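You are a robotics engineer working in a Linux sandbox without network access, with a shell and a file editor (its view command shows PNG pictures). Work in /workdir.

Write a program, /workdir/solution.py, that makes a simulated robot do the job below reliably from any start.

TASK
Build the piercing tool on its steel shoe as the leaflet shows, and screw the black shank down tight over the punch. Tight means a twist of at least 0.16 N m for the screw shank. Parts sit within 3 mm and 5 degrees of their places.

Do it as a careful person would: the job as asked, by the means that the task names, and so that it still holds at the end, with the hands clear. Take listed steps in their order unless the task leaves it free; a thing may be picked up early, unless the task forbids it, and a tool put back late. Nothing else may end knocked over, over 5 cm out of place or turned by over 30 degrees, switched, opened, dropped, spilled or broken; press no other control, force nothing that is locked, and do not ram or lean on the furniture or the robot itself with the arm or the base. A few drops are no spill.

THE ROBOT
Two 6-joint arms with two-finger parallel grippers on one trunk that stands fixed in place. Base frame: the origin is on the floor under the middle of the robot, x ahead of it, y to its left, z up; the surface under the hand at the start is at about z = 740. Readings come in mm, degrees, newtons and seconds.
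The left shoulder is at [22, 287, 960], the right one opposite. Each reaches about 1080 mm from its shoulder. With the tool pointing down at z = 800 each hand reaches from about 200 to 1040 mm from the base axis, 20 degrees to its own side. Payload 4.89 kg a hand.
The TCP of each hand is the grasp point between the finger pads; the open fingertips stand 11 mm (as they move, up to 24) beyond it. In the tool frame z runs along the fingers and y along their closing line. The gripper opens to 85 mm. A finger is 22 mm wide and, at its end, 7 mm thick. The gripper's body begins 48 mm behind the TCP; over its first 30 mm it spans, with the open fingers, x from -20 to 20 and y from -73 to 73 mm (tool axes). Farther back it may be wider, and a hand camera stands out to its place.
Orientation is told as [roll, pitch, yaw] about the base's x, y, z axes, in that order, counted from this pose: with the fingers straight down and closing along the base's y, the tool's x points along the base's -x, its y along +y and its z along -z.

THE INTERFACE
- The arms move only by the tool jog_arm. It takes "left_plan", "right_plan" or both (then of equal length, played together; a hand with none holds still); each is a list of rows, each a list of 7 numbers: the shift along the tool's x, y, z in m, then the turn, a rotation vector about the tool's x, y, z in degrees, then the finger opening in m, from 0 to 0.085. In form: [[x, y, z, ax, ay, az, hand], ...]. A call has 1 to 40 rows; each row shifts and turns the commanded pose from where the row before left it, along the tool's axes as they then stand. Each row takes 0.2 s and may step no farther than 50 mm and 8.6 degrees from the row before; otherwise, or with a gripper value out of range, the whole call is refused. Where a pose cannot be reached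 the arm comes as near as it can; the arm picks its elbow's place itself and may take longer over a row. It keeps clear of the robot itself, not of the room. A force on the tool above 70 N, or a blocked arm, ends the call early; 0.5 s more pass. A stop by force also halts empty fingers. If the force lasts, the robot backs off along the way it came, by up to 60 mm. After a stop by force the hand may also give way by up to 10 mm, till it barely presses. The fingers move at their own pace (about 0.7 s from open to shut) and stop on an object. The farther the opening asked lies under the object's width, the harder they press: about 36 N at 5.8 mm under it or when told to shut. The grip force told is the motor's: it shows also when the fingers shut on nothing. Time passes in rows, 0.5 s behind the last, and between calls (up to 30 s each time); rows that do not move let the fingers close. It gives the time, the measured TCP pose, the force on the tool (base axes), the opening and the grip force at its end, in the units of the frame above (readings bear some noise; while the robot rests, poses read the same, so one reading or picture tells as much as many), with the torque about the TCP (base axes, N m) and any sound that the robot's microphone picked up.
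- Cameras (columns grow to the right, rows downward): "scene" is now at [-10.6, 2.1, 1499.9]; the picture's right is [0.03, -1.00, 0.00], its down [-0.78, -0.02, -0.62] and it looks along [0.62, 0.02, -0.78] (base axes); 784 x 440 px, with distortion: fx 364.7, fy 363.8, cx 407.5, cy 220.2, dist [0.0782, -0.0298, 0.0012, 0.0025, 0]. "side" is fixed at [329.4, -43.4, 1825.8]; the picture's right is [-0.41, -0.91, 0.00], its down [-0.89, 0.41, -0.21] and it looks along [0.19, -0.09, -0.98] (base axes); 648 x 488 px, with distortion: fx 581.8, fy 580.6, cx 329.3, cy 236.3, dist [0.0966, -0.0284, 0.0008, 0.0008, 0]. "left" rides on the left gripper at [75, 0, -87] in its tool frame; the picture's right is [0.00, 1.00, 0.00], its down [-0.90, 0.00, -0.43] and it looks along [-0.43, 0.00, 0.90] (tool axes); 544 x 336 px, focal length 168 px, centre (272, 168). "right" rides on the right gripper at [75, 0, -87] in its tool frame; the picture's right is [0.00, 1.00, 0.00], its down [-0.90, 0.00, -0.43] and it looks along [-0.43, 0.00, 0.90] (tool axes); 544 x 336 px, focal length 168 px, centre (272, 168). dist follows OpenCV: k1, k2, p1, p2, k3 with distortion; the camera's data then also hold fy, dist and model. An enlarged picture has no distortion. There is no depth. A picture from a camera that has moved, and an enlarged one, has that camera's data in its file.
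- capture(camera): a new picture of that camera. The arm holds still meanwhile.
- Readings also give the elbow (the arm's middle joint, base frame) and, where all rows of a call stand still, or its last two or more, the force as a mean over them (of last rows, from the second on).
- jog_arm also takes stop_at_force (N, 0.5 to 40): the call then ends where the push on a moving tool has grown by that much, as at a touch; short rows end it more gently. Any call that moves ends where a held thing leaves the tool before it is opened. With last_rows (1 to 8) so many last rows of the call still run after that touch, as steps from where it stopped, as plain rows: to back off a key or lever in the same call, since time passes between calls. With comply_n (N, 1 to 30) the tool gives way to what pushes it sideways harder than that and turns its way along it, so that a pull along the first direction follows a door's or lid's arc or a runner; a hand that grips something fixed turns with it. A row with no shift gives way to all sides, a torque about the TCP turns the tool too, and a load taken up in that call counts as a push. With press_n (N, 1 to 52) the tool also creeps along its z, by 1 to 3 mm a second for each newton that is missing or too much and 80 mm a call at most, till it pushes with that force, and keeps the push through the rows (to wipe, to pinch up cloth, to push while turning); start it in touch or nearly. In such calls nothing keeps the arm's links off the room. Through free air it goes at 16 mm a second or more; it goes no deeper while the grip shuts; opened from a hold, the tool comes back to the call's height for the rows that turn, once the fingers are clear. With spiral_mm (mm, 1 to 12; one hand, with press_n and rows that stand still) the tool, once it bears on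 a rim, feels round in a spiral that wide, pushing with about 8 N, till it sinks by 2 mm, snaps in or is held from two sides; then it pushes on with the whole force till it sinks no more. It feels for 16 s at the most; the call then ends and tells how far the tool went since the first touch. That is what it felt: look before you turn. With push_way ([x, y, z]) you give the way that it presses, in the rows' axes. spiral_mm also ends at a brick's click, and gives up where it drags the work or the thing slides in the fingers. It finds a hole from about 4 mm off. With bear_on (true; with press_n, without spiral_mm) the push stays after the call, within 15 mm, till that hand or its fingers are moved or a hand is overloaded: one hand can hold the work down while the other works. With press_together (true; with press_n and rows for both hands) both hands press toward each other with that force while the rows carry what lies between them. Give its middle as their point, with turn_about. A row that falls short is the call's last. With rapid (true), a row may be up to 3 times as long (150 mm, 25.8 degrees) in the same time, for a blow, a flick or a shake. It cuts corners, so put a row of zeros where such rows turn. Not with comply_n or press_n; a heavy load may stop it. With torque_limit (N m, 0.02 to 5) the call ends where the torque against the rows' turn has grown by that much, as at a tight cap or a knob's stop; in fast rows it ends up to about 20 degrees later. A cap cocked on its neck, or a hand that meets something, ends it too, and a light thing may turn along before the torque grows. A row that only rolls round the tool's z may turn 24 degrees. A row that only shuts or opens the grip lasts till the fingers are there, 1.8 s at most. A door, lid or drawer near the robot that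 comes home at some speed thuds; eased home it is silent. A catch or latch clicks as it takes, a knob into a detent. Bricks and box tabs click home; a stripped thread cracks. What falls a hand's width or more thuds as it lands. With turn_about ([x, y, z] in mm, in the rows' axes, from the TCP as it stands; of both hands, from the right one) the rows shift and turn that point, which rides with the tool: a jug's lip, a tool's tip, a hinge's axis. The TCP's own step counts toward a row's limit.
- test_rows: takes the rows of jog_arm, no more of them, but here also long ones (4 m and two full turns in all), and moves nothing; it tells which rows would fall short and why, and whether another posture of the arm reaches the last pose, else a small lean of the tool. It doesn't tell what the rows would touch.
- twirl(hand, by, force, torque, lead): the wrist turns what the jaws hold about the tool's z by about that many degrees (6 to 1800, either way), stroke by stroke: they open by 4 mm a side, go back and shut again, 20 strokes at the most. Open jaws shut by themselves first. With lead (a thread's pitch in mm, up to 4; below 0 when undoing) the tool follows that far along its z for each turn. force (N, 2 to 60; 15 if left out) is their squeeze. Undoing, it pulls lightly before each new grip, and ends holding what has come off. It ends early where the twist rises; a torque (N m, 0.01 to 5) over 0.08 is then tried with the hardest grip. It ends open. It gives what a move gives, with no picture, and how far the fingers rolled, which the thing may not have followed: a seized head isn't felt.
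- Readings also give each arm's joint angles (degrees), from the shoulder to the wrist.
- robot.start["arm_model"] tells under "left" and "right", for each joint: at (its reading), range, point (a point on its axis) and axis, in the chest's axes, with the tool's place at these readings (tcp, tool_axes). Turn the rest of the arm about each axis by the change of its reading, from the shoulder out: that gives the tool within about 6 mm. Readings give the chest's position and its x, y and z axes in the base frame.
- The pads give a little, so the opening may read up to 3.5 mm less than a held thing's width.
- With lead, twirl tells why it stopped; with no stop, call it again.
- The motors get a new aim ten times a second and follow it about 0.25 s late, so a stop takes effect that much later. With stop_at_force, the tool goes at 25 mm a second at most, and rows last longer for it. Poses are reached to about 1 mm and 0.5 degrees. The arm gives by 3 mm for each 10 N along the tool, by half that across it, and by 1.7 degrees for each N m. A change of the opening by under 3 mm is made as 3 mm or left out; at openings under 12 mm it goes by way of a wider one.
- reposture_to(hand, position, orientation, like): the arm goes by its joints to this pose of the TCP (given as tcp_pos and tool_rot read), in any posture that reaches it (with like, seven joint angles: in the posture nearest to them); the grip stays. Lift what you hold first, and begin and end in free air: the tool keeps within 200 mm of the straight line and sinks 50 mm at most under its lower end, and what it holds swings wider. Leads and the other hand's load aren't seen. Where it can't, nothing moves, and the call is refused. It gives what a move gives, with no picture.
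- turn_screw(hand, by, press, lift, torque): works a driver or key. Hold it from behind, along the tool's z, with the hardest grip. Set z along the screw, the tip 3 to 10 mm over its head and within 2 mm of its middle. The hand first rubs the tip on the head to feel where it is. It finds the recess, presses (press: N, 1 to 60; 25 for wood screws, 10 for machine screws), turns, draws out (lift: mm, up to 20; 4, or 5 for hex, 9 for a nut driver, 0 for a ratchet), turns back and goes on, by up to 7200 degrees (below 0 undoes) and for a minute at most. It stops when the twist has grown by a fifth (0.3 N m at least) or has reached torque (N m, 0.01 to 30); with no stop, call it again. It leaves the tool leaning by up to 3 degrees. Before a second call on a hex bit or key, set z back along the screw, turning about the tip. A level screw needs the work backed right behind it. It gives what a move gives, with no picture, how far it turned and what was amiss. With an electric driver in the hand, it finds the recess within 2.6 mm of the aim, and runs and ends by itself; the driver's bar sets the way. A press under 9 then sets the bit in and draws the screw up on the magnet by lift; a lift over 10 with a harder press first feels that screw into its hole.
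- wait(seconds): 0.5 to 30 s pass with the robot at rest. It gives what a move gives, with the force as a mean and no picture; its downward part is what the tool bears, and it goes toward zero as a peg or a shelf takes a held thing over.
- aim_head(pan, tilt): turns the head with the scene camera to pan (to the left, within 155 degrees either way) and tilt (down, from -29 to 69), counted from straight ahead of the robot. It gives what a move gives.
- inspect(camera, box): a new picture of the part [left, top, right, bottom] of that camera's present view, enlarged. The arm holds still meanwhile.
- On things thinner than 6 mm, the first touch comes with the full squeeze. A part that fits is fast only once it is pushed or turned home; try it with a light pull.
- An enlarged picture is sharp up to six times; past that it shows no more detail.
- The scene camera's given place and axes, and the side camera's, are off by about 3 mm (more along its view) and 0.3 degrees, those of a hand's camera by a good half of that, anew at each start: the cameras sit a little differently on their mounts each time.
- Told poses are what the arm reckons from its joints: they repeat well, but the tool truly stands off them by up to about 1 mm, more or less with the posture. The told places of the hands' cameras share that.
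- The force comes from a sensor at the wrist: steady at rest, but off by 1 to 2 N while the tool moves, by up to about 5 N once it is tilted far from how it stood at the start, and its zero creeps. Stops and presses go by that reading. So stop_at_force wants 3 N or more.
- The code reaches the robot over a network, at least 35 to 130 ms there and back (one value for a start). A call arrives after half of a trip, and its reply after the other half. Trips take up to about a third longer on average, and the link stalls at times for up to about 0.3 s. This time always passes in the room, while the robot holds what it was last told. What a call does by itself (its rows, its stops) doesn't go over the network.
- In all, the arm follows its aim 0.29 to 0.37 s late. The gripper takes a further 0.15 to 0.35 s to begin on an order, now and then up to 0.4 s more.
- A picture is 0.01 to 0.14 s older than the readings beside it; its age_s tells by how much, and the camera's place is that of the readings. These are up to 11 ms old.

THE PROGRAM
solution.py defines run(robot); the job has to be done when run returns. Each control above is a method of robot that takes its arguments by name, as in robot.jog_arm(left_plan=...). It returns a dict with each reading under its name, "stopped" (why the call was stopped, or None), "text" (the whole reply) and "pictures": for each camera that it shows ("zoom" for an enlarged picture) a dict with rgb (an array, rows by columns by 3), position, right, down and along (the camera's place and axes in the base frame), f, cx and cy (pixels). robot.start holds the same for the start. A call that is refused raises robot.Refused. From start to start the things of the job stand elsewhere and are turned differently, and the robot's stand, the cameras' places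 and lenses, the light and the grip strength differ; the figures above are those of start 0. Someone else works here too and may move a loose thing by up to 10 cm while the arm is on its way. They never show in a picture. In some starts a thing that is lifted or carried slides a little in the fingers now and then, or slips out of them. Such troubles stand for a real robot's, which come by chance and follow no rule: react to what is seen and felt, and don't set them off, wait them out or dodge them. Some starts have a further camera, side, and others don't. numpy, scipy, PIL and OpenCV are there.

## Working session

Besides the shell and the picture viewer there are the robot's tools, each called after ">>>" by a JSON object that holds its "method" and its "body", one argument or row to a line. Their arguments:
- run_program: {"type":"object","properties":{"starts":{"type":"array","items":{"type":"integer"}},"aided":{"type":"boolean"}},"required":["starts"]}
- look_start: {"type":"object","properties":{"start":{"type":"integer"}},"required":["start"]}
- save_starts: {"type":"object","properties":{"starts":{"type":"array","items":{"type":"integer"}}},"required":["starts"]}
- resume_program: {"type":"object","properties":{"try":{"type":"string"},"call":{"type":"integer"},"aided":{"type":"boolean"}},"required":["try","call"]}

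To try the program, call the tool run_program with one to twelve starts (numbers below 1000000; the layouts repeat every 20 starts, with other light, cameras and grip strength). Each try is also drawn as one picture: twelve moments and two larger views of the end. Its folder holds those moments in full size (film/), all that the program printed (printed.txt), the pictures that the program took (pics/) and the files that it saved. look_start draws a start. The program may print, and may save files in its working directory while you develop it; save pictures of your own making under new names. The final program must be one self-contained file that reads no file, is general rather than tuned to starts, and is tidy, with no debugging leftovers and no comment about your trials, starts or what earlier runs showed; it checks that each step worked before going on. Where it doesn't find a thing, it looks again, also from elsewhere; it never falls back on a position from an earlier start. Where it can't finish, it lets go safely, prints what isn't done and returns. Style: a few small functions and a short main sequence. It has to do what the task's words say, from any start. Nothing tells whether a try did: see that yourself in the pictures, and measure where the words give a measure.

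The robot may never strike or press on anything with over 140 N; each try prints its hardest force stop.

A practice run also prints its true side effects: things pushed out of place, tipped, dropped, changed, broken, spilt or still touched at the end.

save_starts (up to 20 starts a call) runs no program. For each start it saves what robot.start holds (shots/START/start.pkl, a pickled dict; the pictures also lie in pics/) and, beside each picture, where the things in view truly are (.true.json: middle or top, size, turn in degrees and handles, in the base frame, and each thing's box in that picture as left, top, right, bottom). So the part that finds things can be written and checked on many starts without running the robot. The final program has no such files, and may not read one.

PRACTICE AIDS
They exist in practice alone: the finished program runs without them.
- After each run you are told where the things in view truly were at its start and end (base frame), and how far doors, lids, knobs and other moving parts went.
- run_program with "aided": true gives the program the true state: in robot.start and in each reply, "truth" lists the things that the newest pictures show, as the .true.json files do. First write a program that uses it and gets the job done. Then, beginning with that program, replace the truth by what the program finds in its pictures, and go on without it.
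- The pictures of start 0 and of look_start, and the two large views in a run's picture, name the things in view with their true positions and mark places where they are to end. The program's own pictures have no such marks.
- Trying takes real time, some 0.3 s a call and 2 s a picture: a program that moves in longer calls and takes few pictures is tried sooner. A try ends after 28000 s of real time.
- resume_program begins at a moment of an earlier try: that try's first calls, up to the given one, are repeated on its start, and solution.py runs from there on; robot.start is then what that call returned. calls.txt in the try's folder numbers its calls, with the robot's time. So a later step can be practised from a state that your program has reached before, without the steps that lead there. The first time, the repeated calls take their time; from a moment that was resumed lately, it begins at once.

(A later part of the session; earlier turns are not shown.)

>>> {"method": "run_program", "body": {
  "starts": [100,101,102,103,104,105,106,107,108,109],
  "aided": false
}}

```text
start 100: the program ran to its end; ended at 610 s after 341 calls; force stops 0; side effects: none; picture: runs/026_start100/film.png
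truly, at the start (base frame, mm): die button middle [465.0, -86.0, 752.0], turned -80.0 degrees; stop pin middle [741.0, 13.0, 775.0], turned -83.0 degrees; stripper plate middle [507.0, 335.0, 746.0], turned -97.0 degrees; guide pillar middle [726.0, 138.0, 802.0], turned -83.0 degrees; die spring middle [602.0, 197.0, 756.0], turned -112.0 degrees; guide bush middle [400.0, -35.0, 751.0], turned 1.0 degrees; guide pillar middle [731.0, 96.0, 802.0], turned -83.0 degrees; die spring middle [518.0, 84.0, 756.0], turned 59.0 degrees; guide bush middle [658.0, -228.0, 751.0], turned 11.0 degrees; punch plate middle [513.0, -390.0, 751.0], turned -51.0 degrees; piercing punch middle [736.0, 54.0, 783.0], turned -83.0 degrees; screw shank middle [711.0, -82.0, 757.0], turned -90.0 degrees; die shoe middle [585.0, -75.0, 753.0], turned -90.0 degrees; barrel nut middle [625.0, -535.0, 768.0], turned -90.0 degrees; stripper spring middle [535.0, -545.0, 752.0], turned -90.0 degrees; pillar block middle [733.0, 75.0, 755.0], turned -83.0 degrees
truly, at the end (base frame, mm): die button middle [585.0, -75.0, 767.0], turned -83.0 degrees; stop pin middle [616.0, -101.0, 766.0], turned -15.0 degrees; stripper plate middle [585.0, -75.0, 785.0], turned -89.0 degrees; guide pillar middle [585.0, -20.0, 801.0], turned -90.0 degrees; die spring middle [585.0, -20.0, 807.0], turned -107.0 degrees; guide bush middle [585.0, -20.0, 835.0], turned 11.0 degrees; guide pillar middle [585.0, -130.0, 801.0], turned -42.0 degrees; die spring middle [585.0, -130.0, 807.0], turned 61.0 degrees; guide bush middle [585.0, -130.0, 835.0], turned 10.0 degrees; punch plate middle [585.0, -75.0, 834.0], turned -90.0 degrees; piercing punch middle [585.0, -75.0, 820.0], turned -89.0 degrees; screw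 shank middle [585.0, -75.0, 861.0], turned -134.0 degrees; scrap tray middle [530.0, -945.0, 754.0], turned -90.0 degrees; new punch middle [635.0, -921.0, 790.0], turned -90.0 degrees; leaflet middle [714.0, 830.0, 873.0], turned -90.0 degrees; core pin middle [515.0, 639.0, 779.0], turned -90.0 degrees

start 101: the program ran to its end; ended at 728 s after 391 calls; force stops 0; side effects: none; picture: runs/026_start101/film.png
truly, at the start (base frame, mm): die button middle [622.0, 172.0, 752.0], turned -162.0 degrees; stop pin middle [714.0, 18.0, 775.0], turned -84.0 degrees; stripper plate middle [358.0, 90.0, 746.0], turned -162.0 degrees; guide pillar middle [700.0, 144.0, 802.0], turned -84.0 degrees; die spring middle [530.0, 193.0, 756.0], turned 67.0 degrees; guide bush middle [691.0, -250.0, 751.0], turned 119.0 degrees; guide pillar middle [705.0, 102.0, 802.0], turned -84.0 degrees; die spring middle [560.0, 118.0, 756.0], turned 161.0 degrees; guide bush middle [383.0, -270.0, 751.0], turned -59.0 degrees; punch plate middle [426.0, -112.0, 751.0], turned 125.0 degrees; piercing punch middle [710.0, 60.0, 783.0], turned -84.0 degrees; screw shank middle [690.0, -144.0, 757.0], turned 155.0 degrees; leaflet middle [896.0, -198.0, 873.0], turned -91.0 degrees; die shoe middle [585.0, -125.0, 753.0], turned -90.0 degrees; core pin middle [515.0, 589.0, 779.0], turned -90.0 degrees; pillar block middle [707.0, 81.0, 755.0], turned -84.0 degrees
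truly, at the end (base frame, mm): die button middle [585.0, -125.0, 767.0], turned -162.0 degrees; stop pin middle [616.0, -151.0, 766.0], turned -150.0 degrees; stripper plate middle [585.0, -124.0, 785.0], turned 90.0 degrees; guide pillar middle [585.0, -70.0, 802.0], turned -90.0 degrees; die spring middle [585.0, -69.0, 807.0], turned 67.0 degrees; guide bush middle [585.0, -179.0, 835.0], turned 116.0 degrees; guide pillar middle [585.0, -180.0, 802.0], turned -50.0 degrees; die spring middle [585.0, -180.0, 807.0], turned 160.0 degrees; guide bush middle [586.0, -69.0, 835.0], turned -60.0 degrees; punch plate middle [585.0, -124.0, 834.0], turned 89.0 degrees; piercing punch middle [585.0, -124.0, 820.0], turned -88.0 degrees; screw shank middle [585.0, -124.0, 861.0], turned -144.0 degrees; leaflet middle [713.0, 780.0, 873.0], turned -90.0 degrees; new punch middle [635.0, -971.0, 790.0], turned -90.0 degrees; scrap tray middle [530.0, -995.0, 754.0], turned -90.0 degrees; clamp ring middle [415.0, 655.0, 748.0], turned -70.0 degrees
the pillar has slipped out of the fingers

start 102: the program ran to its end; ended at 610 s after 340 calls; force stops 0; side effects: none; picture: runs/026_start102/film.png
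truly, at the start (base frame, mm): die button middle [706.0, -178.0, 752.0], turned 15.0 degrees; stop pin middle [644.0, 183.0, 775.0], turned -102.0 degrees; stripper plate middle [453.0, 131.0, 746.0], turned 55.0 degrees; guide pillar middle [671.0, 306.0, 802.0], turned -102.0 degrees; die spring middle [498.0, 300.0, 756.0], turned 23.0 degrees; guide bush middle [455.0, -147.0, 751.0], turned -154.0 degrees; guide pillar middle [662.0, 265.0, 802.0], turned -102.0 degrees; die spring middle [556.0, 102.0, 756.0], turned 141.0 degrees; guide bush middle [575.0, -166.0, 751.0], turned 21.0 degrees; punch plate middle [680.0, -341.0, 751.0], turned -174.0 degrees; piercing punch middle [653.0, 224.0, 783.0], turned -102.0 degrees; screw shank middle [556.0, -239.0, 757.0], turned -173.0 degrees; pillar block middle [658.0, 244.0, 755.0], turned -102.0 degrees; die shoe middle [585.0, -25.0, 753.0], turned -90.0 degrees; barrel nut middle [625.0, -485.0, 768.0], turned -90.0 degrees; core pin middle [515.0, 689.0, 779.0], turned -90.0 degrees
truly, at the end (base frame, mm): die button middle [585.0, -25.0, 767.0], turned 12.0 degrees; stop pin middle [616.0, -51.0, 766.0], turned -150.0 degrees; stripper plate middle [585.0, -25.0, 785.0], turned 91.0 degrees; guide pillar middle [585.0, 30.0, 802.0], turned -106.0 degrees; die spring middle [584.0, 30.0, 807.0], turned 28.0 degrees; guide bush middle [584.0, 30.0, 835.0], turned -157.0 degrees; guide pillar middle [585.0, -80.0, 801.0], turned -134.0 degrees; die spring middle [585.0, -80.0, 807.0], turned -159.0 degrees; guide bush middle [585.0, -80.0, 835.0], turned -25.0 degrees; punch plate middle [585.0, -25.0, 834.0], turned -90.0 degrees; piercing punch middle [585.0, -25.0, 820.0], turned -104.0 degrees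; screw shank middle [585.0, -25.0, 861.0], turned -45.0 degrees; core pin middle [515.0, 689.0, 779.0], turned -90.0 degrees; scrap tray middle [530.0, -895.0, 754.0], turned -90.0 degrees; new punch middle [635.0, -871.0, 790.0], turned -90.0 degrees; chipped punch middle [635.0, -919.0, 790.0], turned -90.0 degrees

start 103: the program ran to its end; ended at 592 s after 335 calls; force stops 0; side effects: none; picture: runs/026_start103/film.png
truly, at the start (base frame, mm): die button middle [616.0, 431.0, 752.0], turned -77.0 degrees; stop pin middle [683.0, 141.0, 775.0], turned -97.0 degrees; stripper plate middle [539.0, 257.0, 746.0], turned 111.0 degrees; guide pillar middle [698.0, 266.0, 802.0], turned -97.0 degrees; die spring middle [436.0, 143.0, 756.0], turned -166.0 degrees; guide bush middle [411.0, 16.0, 751.0], turned -101.0 degrees; guide pillar middle [693.0, 224.0, 802.0], turned -97.0 degrees; die spring middle [401.0, 276.0, 756.0], turned 113.0 degrees; guide bush middle [769.0, -216.0, 751.0], turned -75.0 degrees; punch plate middle [623.0, -188.0, 751.0], turned -144.0 degrees; piercing punch middle [688.0, 183.0, 783.0], turned -97.0 degrees; screw shank middle [494.0, 132.0, 757.0], turned 159.0 degrees; die shoe middle [585.0, 75.0, 753.0], turned -90.0 degrees; leaflet middle [900.0, 16.0, 873.0], turned -90.0 degrees; pillar block middle [690.0, 204.0, 755.0], turned -97.0 degrees; barrel nut middle [625.0, -385.0, 768.0], turned -90.0 degrees
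truly, at the end (base frame, mm): die button middle [585.0, 75.0, 767.0], turned -78.0 degrees; stop pin middle [616.0, 49.0, 766.0], turned -150.0 degrees; stripper plate middle [585.0, 75.0, 785.0], turned 91.0 degrees; guide pillar middle [585.0, 130.0, 802.0], turned -93.0 degrees; die spring middle [585.0, 20.0, 807.0], turned -166.0 degrees; guide bush middle [584.0, 20.0, 835.0], turned -100.0 degrees; guide pillar middle [585.0, 20.0, 802.0], turned -142.0 degrees; die spring middle [585.0, 131.0, 807.0], turned 111.0 degrees; guide bush middle [586.0, 130.0, 835.0], turned -80.0 degrees; punch plate middle [585.0, 76.0, 834.0], turned 89.0 degrees; piercing punch middle [585.0, 76.0, 820.0], turned -95.0 degrees; screw shank middle [585.0, 76.0, 861.0], turned 47.0 degrees; pin block middle [515.0, 810.0, 753.0], turned -90.0 degrees; scrap tray middle [530.0, -795.0, 754.0], turned -90.0 degrees; chipped punch middle [635.0, -819.0, 790.0], turned -90.0 degrees; flanged casing middle [415.0, 980.0, 757.0], turned -90.0 degrees

start 104: the program ran to its end; ended at 633 s after 345 calls; force stops 0; side effects: none; picture: runs/026_start104/film.png
truly, at the start (base frame, mm): die button middle [450.0, -50.0, 752.0], turned 83.0 degrees; stop pin middle [629.0, 107.0, 775.0], turned -67.0 degrees; stripper plate middle [736.0, -163.0, 746.0], turned 75.0 degrees; guide pillar middle [580.0, 224.0, 802.0], turned -67.0 degrees; die spring middle [370.0, -54.0, 756.0], turned -165.0 degrees; guide bush middle [422.0, -155.0, 751.0], turned 17.0 degrees; guide pillar middle [597.0, 185.0, 802.0], turned -67.0 degrees; die spring middle [395.0, 247.0, 756.0], turned -52.0 degrees; guide bush middle [433.0, -246.0, 751.0], turned -169.0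 degrees; punch plate middle [607.0, -259.0, 751.0], turned -112.0 degrees; piercing punch middle [613.0, 146.0, 783.0], turned -67.0 degrees; screw shank middle [642.0, -405.0, 757.0], turned 107.0 degrees; pillar block middle [605.0, 166.0, 755.0], turned -67.0 degrees; die shoe middle [585.0, -75.0, 753.0], turned -90.0 degrees; leaflet middle [892.0, -93.0, 873.0], turned -89.0 degrees; barrel nut middle [625.0, -535.0, 768.0], turned -90.0 degrees
truly, at the end (base frame, mm): die button middle [585.0, -75.0, 767.0], turned 78.0 degrees; stop pin middle [616.0, -101.0, 766.0], turned -15.0 degrees; stripper plate middle [585.0, -75.0, 785.0], turned -90.0 degrees; guide pillar middle [585.0, -20.0, 802.0], turned -74.0 degrees; die spring middle [584.0, -130.0, 807.0], turned -163.0 degrees; guide bush middle [584.0, -130.0, 835.0], turned 16.0 degrees; guide pillar middle [585.0, -130.0, 802.0], turned -45.0 degrees; die spring middle [586.0, -20.0, 807.0], turned -53.0 degrees; guide bush middle [586.0, -20.0, 835.0], turned -170.0 degrees; punch plate middle [585.0, -75.0, 834.0], turned 89.0 degrees; piercing punch middle [585.0, -75.0, 820.0], turned -75.0 degrees; screw shank middle [585.0, -75.0, 861.0], turned -135.0 degrees; scrap tray middle [530.0, -945.0, 754.0], turned -90.0 degrees; new punch middle [635.0, -921.0, 790.0], turned -90.0 degrees; leaflet middle [714.0, 830.0, 873.0], turned -90.0 degrees; core pin middle [515.0, 639.0, 779.0], turned -90.0 degrees

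start 105: the program ran to its end; ended at 636 s after 354 calls; force stops 0; side effects: none; picture: runs/026_start105/film.png
truly, at the start (base frame, mm): die button middle [660.0, 107.0, 752.0], turned 40.0 degrees; stop pin middle [890.0, 65.0, 775.0], turned -79.0 degrees; stripper plate middle [491.0, -89.0, 746.0], turned -146.0 degrees; guide pillar middle [867.0, 189.0, 802.0], turned -79.0 degrees; die spring middle [609.0, -7.0, 756.0], turned -33.0 degrees; guide bush middle [858.0, -111.0, 751.0], turned -79.0 degrees; guide pillar middle [875.0, 148.0, 802.0], turned -79.0 degrees; die spring middle [724.0, 139.0, 756.0], turned -18.0 degrees; guide bush middle [745.0, -265.0, 751.0], turned 44.0 degrees; punch plate middle [584.0, -257.0, 751.0], turned 61.0 degrees; piercing punch middle [882.0, 107.0, 783.0], turned -79.0 degrees; screw shank middle [626.0, -143.0, 757.0], turned -27.0 degrees; die shoe middle [735.0, -125.0, 753.0], turned -90.0 degrees; pillar block middle [878.0, 127.0, 755.0], turned -79.0 degrees; core pin middle [665.0, 589.0, 779.0], turned -90.0 degrees; stripper spring middle [685.0, -595.0, 752.0], turned -90.0 degrees
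truly, at the end (base frame, mm): die button middle [735.0, -125.0, 767.0], turned 42.0 degrees; stop pin middle [766.0, -151.0, 766.0], turned -60.0 degrees; stripper plate middle [735.0, -125.0, 785.0], turned 90.0 degrees; guide pillar middle [735.0, -70.0, 802.0], turned -71.0 degrees; die spring middle [734.0, -180.0, 807.0], turned -30.0 degrees; guide bush middle [736.0, -70.0, 835.0], turned -113.0 degrees; guide pillar middle [735.0, -180.0, 802.0], turned -90.0 degrees; die spring middle [735.0, -69.0, 807.0], turned -61.0 degrees; guide bush middle [734.0, -180.0, 835.0], turned 90.0 degrees; punch plate middle [735.0, -125.0, 834.0], turned -91.0 degrees; piercing punch middle [735.0, -125.0, 820.0], turned -106.0 degrees; screw shank middle [735.0, -125.0, 861.0], turned -127.0 degrees; flanged casing middle [565.0, 780.0, 757.0], turned -90.0 degrees; clamp ring middle [565.0, 655.0, 748.0], turned -70.0 degrees; scrap tray middle [680.0, -995.0, 754.0], turned -90.0 degrees; core pin middle [665.0, 589.0, 779.0], turned -90.0 degrees

start 106: the program ran to its end; ended at 555 s after 336 calls; force stops 0; side effects: none; picture: runs/026_start106/film.png
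truly, at the start (base frame, mm): die button middle [773.0, 193.0, 752.0], turned -128.0 degrees; stop pin middle [713.0, 266.0, 775.0], turned -108.0 degrees; stripper plate middle [448.0, 243.0, 746.0], turned 77.0 degrees; guide pillar middle [753.0, 386.0, 802.0], turned -108.0 degrees; die spring middle [780.0, 67.0, 756.0], turned 108.0 degrees; guide bush middle [509.0, -57.0, 751.0], turned 5.0 degrees; guide pillar middle [740.0, 346.0, 802.0], turned -108.0 degrees; die spring middle [596.0, 211.0, 756.0], turned -134.0 degrees; guide bush middle [776.0, -43.0, 751.0], turned 125.0 degrees; punch plate middle [642.0, -227.0, 751.0], turned -50.0 degrees; piercing punch middle [727.0, 306.0, 783.0], turned -108.0 degrees; screw shank middle [684.0, -97.0, 757.0], turned -154.0 degrees; die shoe middle [685.0, 75.0, 753.0], turned -90.0 degrees; stripper spring middle [635.0, -395.0, 752.0], turned -90.0 degrees; pillar block middle [733.0, 326.0, 755.0], turned -108.0 degrees; barrel nut middle [725.0, -385.0, 768.0], turned -90.0 degrees
truly, at the end (base frame, mm): die button middle [685.0, 75.0, 767.0], turned -130.0 degrees; stop pin middle [716.0, 49.0, 766.0], turned -166.0 degrees; stripper plate middle [685.0, 75.0, 785.0], turned 91.0 degrees; guide pillar middle [685.0, 130.0, 802.0], turned -106.0 degrees; die spring middle [685.0, 21.0, 807.0], turned 111.0 degrees; guide bush middle [684.0, 130.0, 836.0], turned 11.0 degrees; guide pillar middle [685.0, 20.0, 802.0], turned -135.0 degrees; die spring middle [685.0, 131.0, 807.0], turned -130.0 degrees; guide bush middle [685.0, 21.0, 835.0], turned 128.0 degrees; punch plate middle [685.0, 76.0, 834.0], turned 90.0 degrees; piercing punch middle [685.0, 76.0, 820.0], turned -165.0 degrees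; screw shank middle [685.0, 76.0, 861.0], turned 137.0 degrees; core pin middle [615.0, 789.0, 779.0], turned -90.0 degrees; pin block middle [615.0, 810.0, 753.0], turned -90.0 degrees; scrap tray middle [630.0, -795.0, 754.0], turned -90.0 degrees; chipped punch middle [735.0, -819.0, 790.0], turned -90.0 degrees

start 107: the program ran to its end; ended at 566 s after 335 calls; force stops 0; side effects: none; picture: runs/026_start107/film.png
truly, at the start (base frame, mm): die button middle [717.0, 301.0, 752.0], turned 138.0 degrees; stop pin middle [787.0, 104.0, 775.0], turned -94.0 degrees; stripper plate middle [678.0, 132.0, 746.0], turned 82.0 degrees; guide pillar middle [796.0, 230.0, 802.0], turned -94.0 degrees; die spring middle [595.0, 131.0, 756.0], turned -86.0 degrees; guide bush middle [539.0, -2.0, 751.0], turned -40.0 degrees; guide pillar middle [793.0, 188.0, 802.0], turned -94.0 degrees; die spring middle [768.0, -35.0, 756.0], turned -169.0 degrees; guide bush middle [533.0, -140.0, 751.0], turned -41.0 degrees; punch plate middle [670.0, -349.0, 751.0], turned -20.0 degrees; piercing punch middle [790.0, 146.0, 783.0], turned -94.0 degrees; screw shank middle [772.0, -143.0, 757.0], turned -100.0 degrees; die shoe middle [635.0, -75.0, 753.0], turned -90.0 degrees; pillar block middle [792.0, 167.0, 755.0], turned -94.0 degrees; barrel nut middle [675.0, -535.0, 768.0], turned -90.0 degrees; leaflet middle [939.0, -75.0, 873.0], turned -90.0 degrees
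truly, at the end (base frame, mm): die button middle [635.0, -75.0, 767.0], turned 140.0 degrees; stop pin middle [666.0, -101.0, 766.0], turned -149.0 degrees; stripper plate middle [635.0, -75.0, 785.0], turned 91.0 degrees; guide pillar middle [635.0, -20.0, 802.0], turned -90.0 degrees; die spring middle [635.0, -20.0, 807.0], turned -84.0 degrees; guide bush middle [634.0, -20.0, 835.0], turned -40.0 degrees; guide pillar middle [635.0, -130.0, 802.0], turned -130.0 degrees; die spring middle [635.0, -130.0, 807.0], turned -172.0 degrees; guide bush middle [636.0, -130.0, 836.0], turned -44.0 degrees; punch plate middle [635.0, -75.0, 834.0], turned 90.0 degrees; piercing punch middle [635.0, -75.0, 820.0], turned -88.0 degrees; screw shank middle [635.0, -75.0, 861.0], turned -45.0 degrees; flanged casing middle [465.0, 830.0, 757.0], turned -90.0 degrees; clamp ring middle [465.0, 705.0, 748.0], turned -70.0 degrees; scrap tray middle [580.0, -945.0, 754.0], turned -90.0 degrees; core pin middle [565.0, 639.0, 779.0], turned -90.0 degrees

start 108: the program ran to its end; ended at 1101 s after 546 calls; force stops 0; side effects: none; picture: runs/026_start108/film.png
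truly, at the start (base frame, mm): die button middle [801.0, -209.0, 752.0], turned -73.0 degrees; stop pin middle [798.0, 91.0, 775.0], turned -95.0 degrees; stripper plate middle [547.0, 21.0, 746.0], turned -179.0 degrees; guide pillar middle [809.0, 217.0, 802.0], turned -95.0 degrees; die spring middle [611.0, 293.0, 756.0], turned 15.0 degrees; guide bush middle [838.0, -35.0, 751.0], turned -53.0 degrees; guide pillar middle [805.0, 175.0, 802.0], turned -95.0 degrees; die spring middle [650.0, 141.0, 756.0], turned 90.0 degrees; guide bush middle [833.0, -273.0, 751.0], turned 140.0 degrees; punch plate middle [622.0, -257.0, 751.0], turned -166.0 degrees; piercing punch middle [802.0, 133.0, 783.0], turned -95.0 degrees; screw shank middle [521.0, -115.0, 757.0], turned -144.0 degrees; pillar block middle [804.0, 154.0, 755.0], turned -95.0 degrees; die shoe middle [685.0, -75.0, 753.0], turned -90.0 degrees
truly, at the end (base frame, mm): die button middle [685.0, -75.0, 767.0], turned -74.0 degrees; stop pin middle [716.0, -101.0, 766.0], turned -169.0 degrees; stripper plate middle [685.0, -75.0, 785.0], turned -89.0 degrees; guide pillar middle [685.0, -20.0, 802.0], turned -90.0 degrees; die spring middle [685.0, -20.0, 807.0], turned 18.0 degrees; guide bush middle [686.0, -20.0, 836.0], turned -153.0 degrees; guide pillar middle [685.0, -130.0, 802.0], turned -135.0 degrees; die spring middle [685.0, -130.0, 807.0], turned 90.0 degrees; guide bush middle [685.0, -130.0, 835.0], turned 139.0 degrees; punch plate middle [685.0, -75.0, 834.0], turned -91.0 degrees; piercing punch middle [685.0, -75.0, 820.0], turned -89.0 degrees; screw shank middle [685.0, -75.0, 861.0], turned -44.0 degrees; flanged casing middle [515.0, 830.0, 757.0], turned -90.0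 degrees; clamp ring middle [515.0, 705.0, 748.0], turned -70.0 degrees; scrap tray middle [630.0, -945.0, 754.0], turned -90.0 degrees; core pin middle [615.0, 639.0, 779.0], turned -90.0 degrees
the pin has slipped out of the fingers
the arm was stopped on its way

start 109: the program ran to its end; ended at 621 s after 358 calls; force stops 0; side effects: none; picture: runs/026_start109/film.png
truly, at the start (base frame, mm): die button middle [686.0, -2.0, 752.0], turned -165.0 degrees; stop pin middle [707.0, 120.0, 775.0], turned -68.0 degrees; stripper plate middle [432.0, 144.0, 746.0], turned -66.0 degrees; guide pillar middle [659.0, 237.0, 802.0], turned -68.0 degrees; die spring middle [574.0, 66.0, 756.0], turned 75.0 degrees; guide bush middle [464.0, -366.0, 751.0], turned 46.0 degrees; guide pillar middle [675.0, 198.0, 802.0], turned -68.0 degrees; die spring middle [468.0, -18.0, 756.0], turned 15.0 degrees; guide bush middle [672.0, -176.0, 751.0], turned 98.0 degrees; punch plate middle [605.0, -275.0, 751.0], turned 95.0 degrees; piercing punch middle [691.0, 159.0, 783.0], turned -68.0 degrees; screw shank middle [459.0, -85.0, 757.0], turned -3.0 degrees; pillar block middle [683.0, 179.0, 755.0], turned -68.0 degrees; die shoe middle [585.0, -75.0, 753.0], turned -90.0 degrees; leaflet middle [878.0, -116.0, 873.0], turned -95.0 degrees; barrel nut middle [625.0, -535.0, 768.0], turned -90.0 degrees
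truly, at the end (base frame, mm): die button middle [585.0, -75.0, 767.0], turned -164.0 degrees; stop pin middle [616.0, -101.0, 766.0], turned -15.0 degrees; stripper plate middle [585.0, -75.0, 785.0], turned 91.0 degrees; guide pillar middle [585.0, -20.0, 802.0], turned -62.0 degrees; die spring middle [585.0, -19.0, 807.0], turned 121.0 degrees; guide bush middle [586.0, -20.0, 835.0], turned 48.0 degrees; guide pillar middle [585.0, -130.0, 802.0], turned -45.0 degrees; die spring middle [585.0, -130.0, 807.0], turned 14.0 degrees; guide bush middle [584.0, -130.0, 835.0], turned 79.0 degrees; punch plate middle [585.0, -75.0, 834.0], turned 89.0 degrees; piercing punch middle [585.0, -75.0, 820.0], turned -61.0 degrees; screw shank middle [585.0, -75.0, 861.0], turned -145.0 degrees; scrap tray middle [530.0, -945.0, 754.0], turned -90.0 degrees; new punch middle [635.0, -921.0, 790.0], turned -90.0 degrees; leaflet middle [714.0, 830.0, 873.0], turned -90.0 degrees; core pin middle [515.0, 639.0, 779.0], turned -90.0 degrees
```

```bash
cd /workdir; ls; ls runs | tail -15; diff solution.py dev/final_a.py && echo same; ls runs/026_start108
```

```text
__pycache__
dev
lg.sh
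mk.sh
mont.py
pics
runs
shots
solution.py
src
st.sh
start0
tab.py
023_start33
023_start34
024_start37
024_start38
025_start38
026_start100
026_start101
026_start102
026_start103
026_start104
026_start105
026_start106
026_start107
026_start108
026_start109
same
calls.txt
film
film.png
pics
printed.txt
solution.py
```

View /workdir/runs/026_start108/film.png

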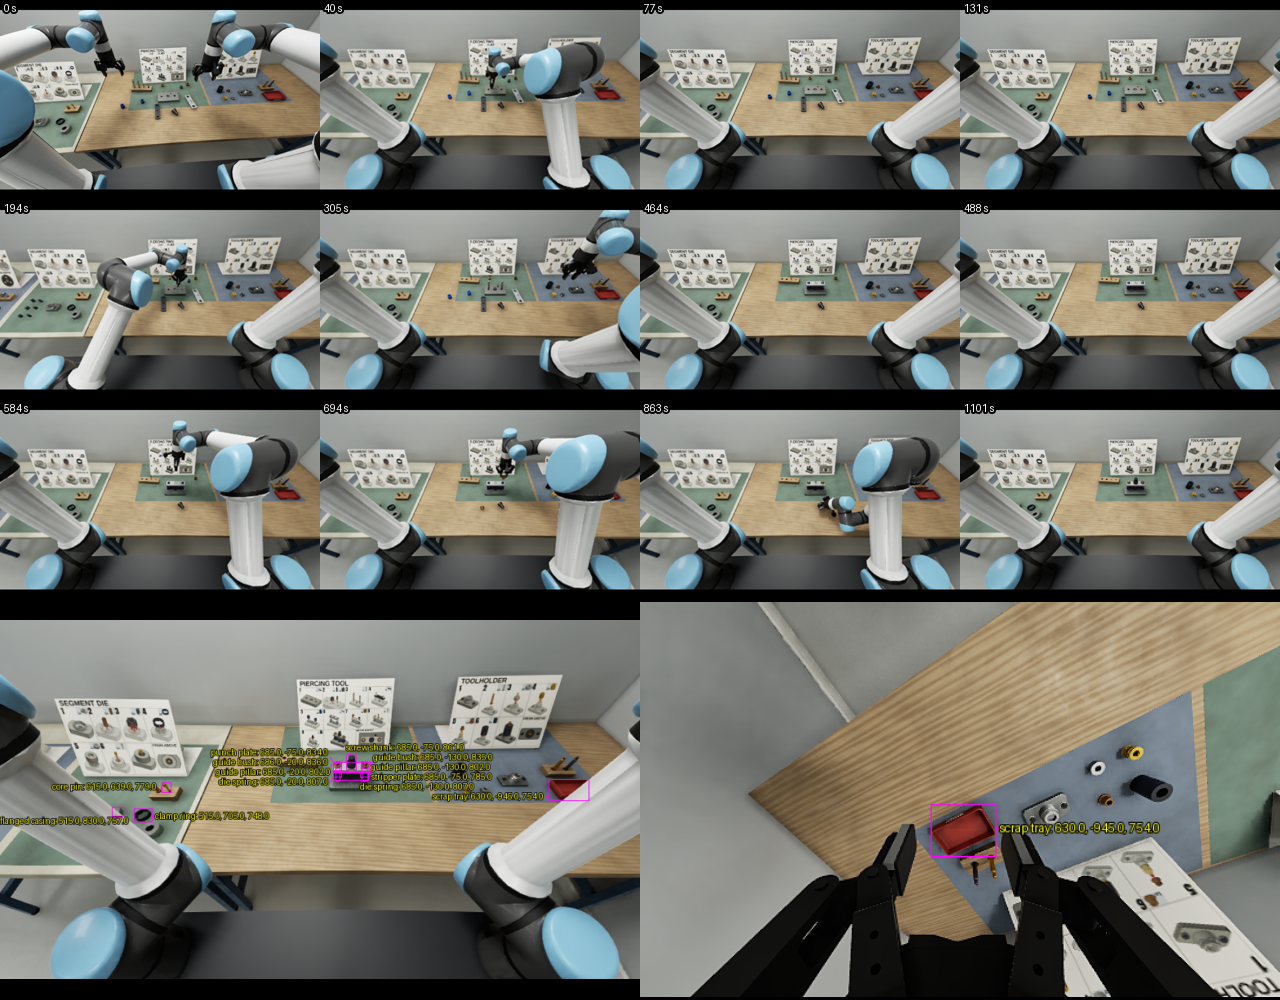

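```bash
cd /workdir; cat runs/026_start108/printed.txt; wc -l runs/026_start108/calls.txt; grep -n -i -E "stop|left the|slip" runs/026_start108/calls.txt | head -40; head -20 runs/026_start108/calls.txt
```

```text
the pin has slipped out of the fingers
the arm was stopped on its way
546 runs/026_start108/calls.txt
1 1.1 s aim_head
2 5.2 s jog_arm
3 9.1 s jog_arm
4 9.2 s capture
5 9.3 s inspect
6 9.3 s capture
7 9.4 s inspect
8 9.5 s capture
9 9.6 s inspect
10 9.6 s capture
11 9.7 s inspect
12 27.0 s jog_arm
13 30.3 s jog_arm
14 30.4 s capture
15 30.4 s inspect
16 34.4 s jog_arm
17 34.4 s capture
18 34.5 s inspect
19 40.4 s jog_arm
20 40.5 s capture
```

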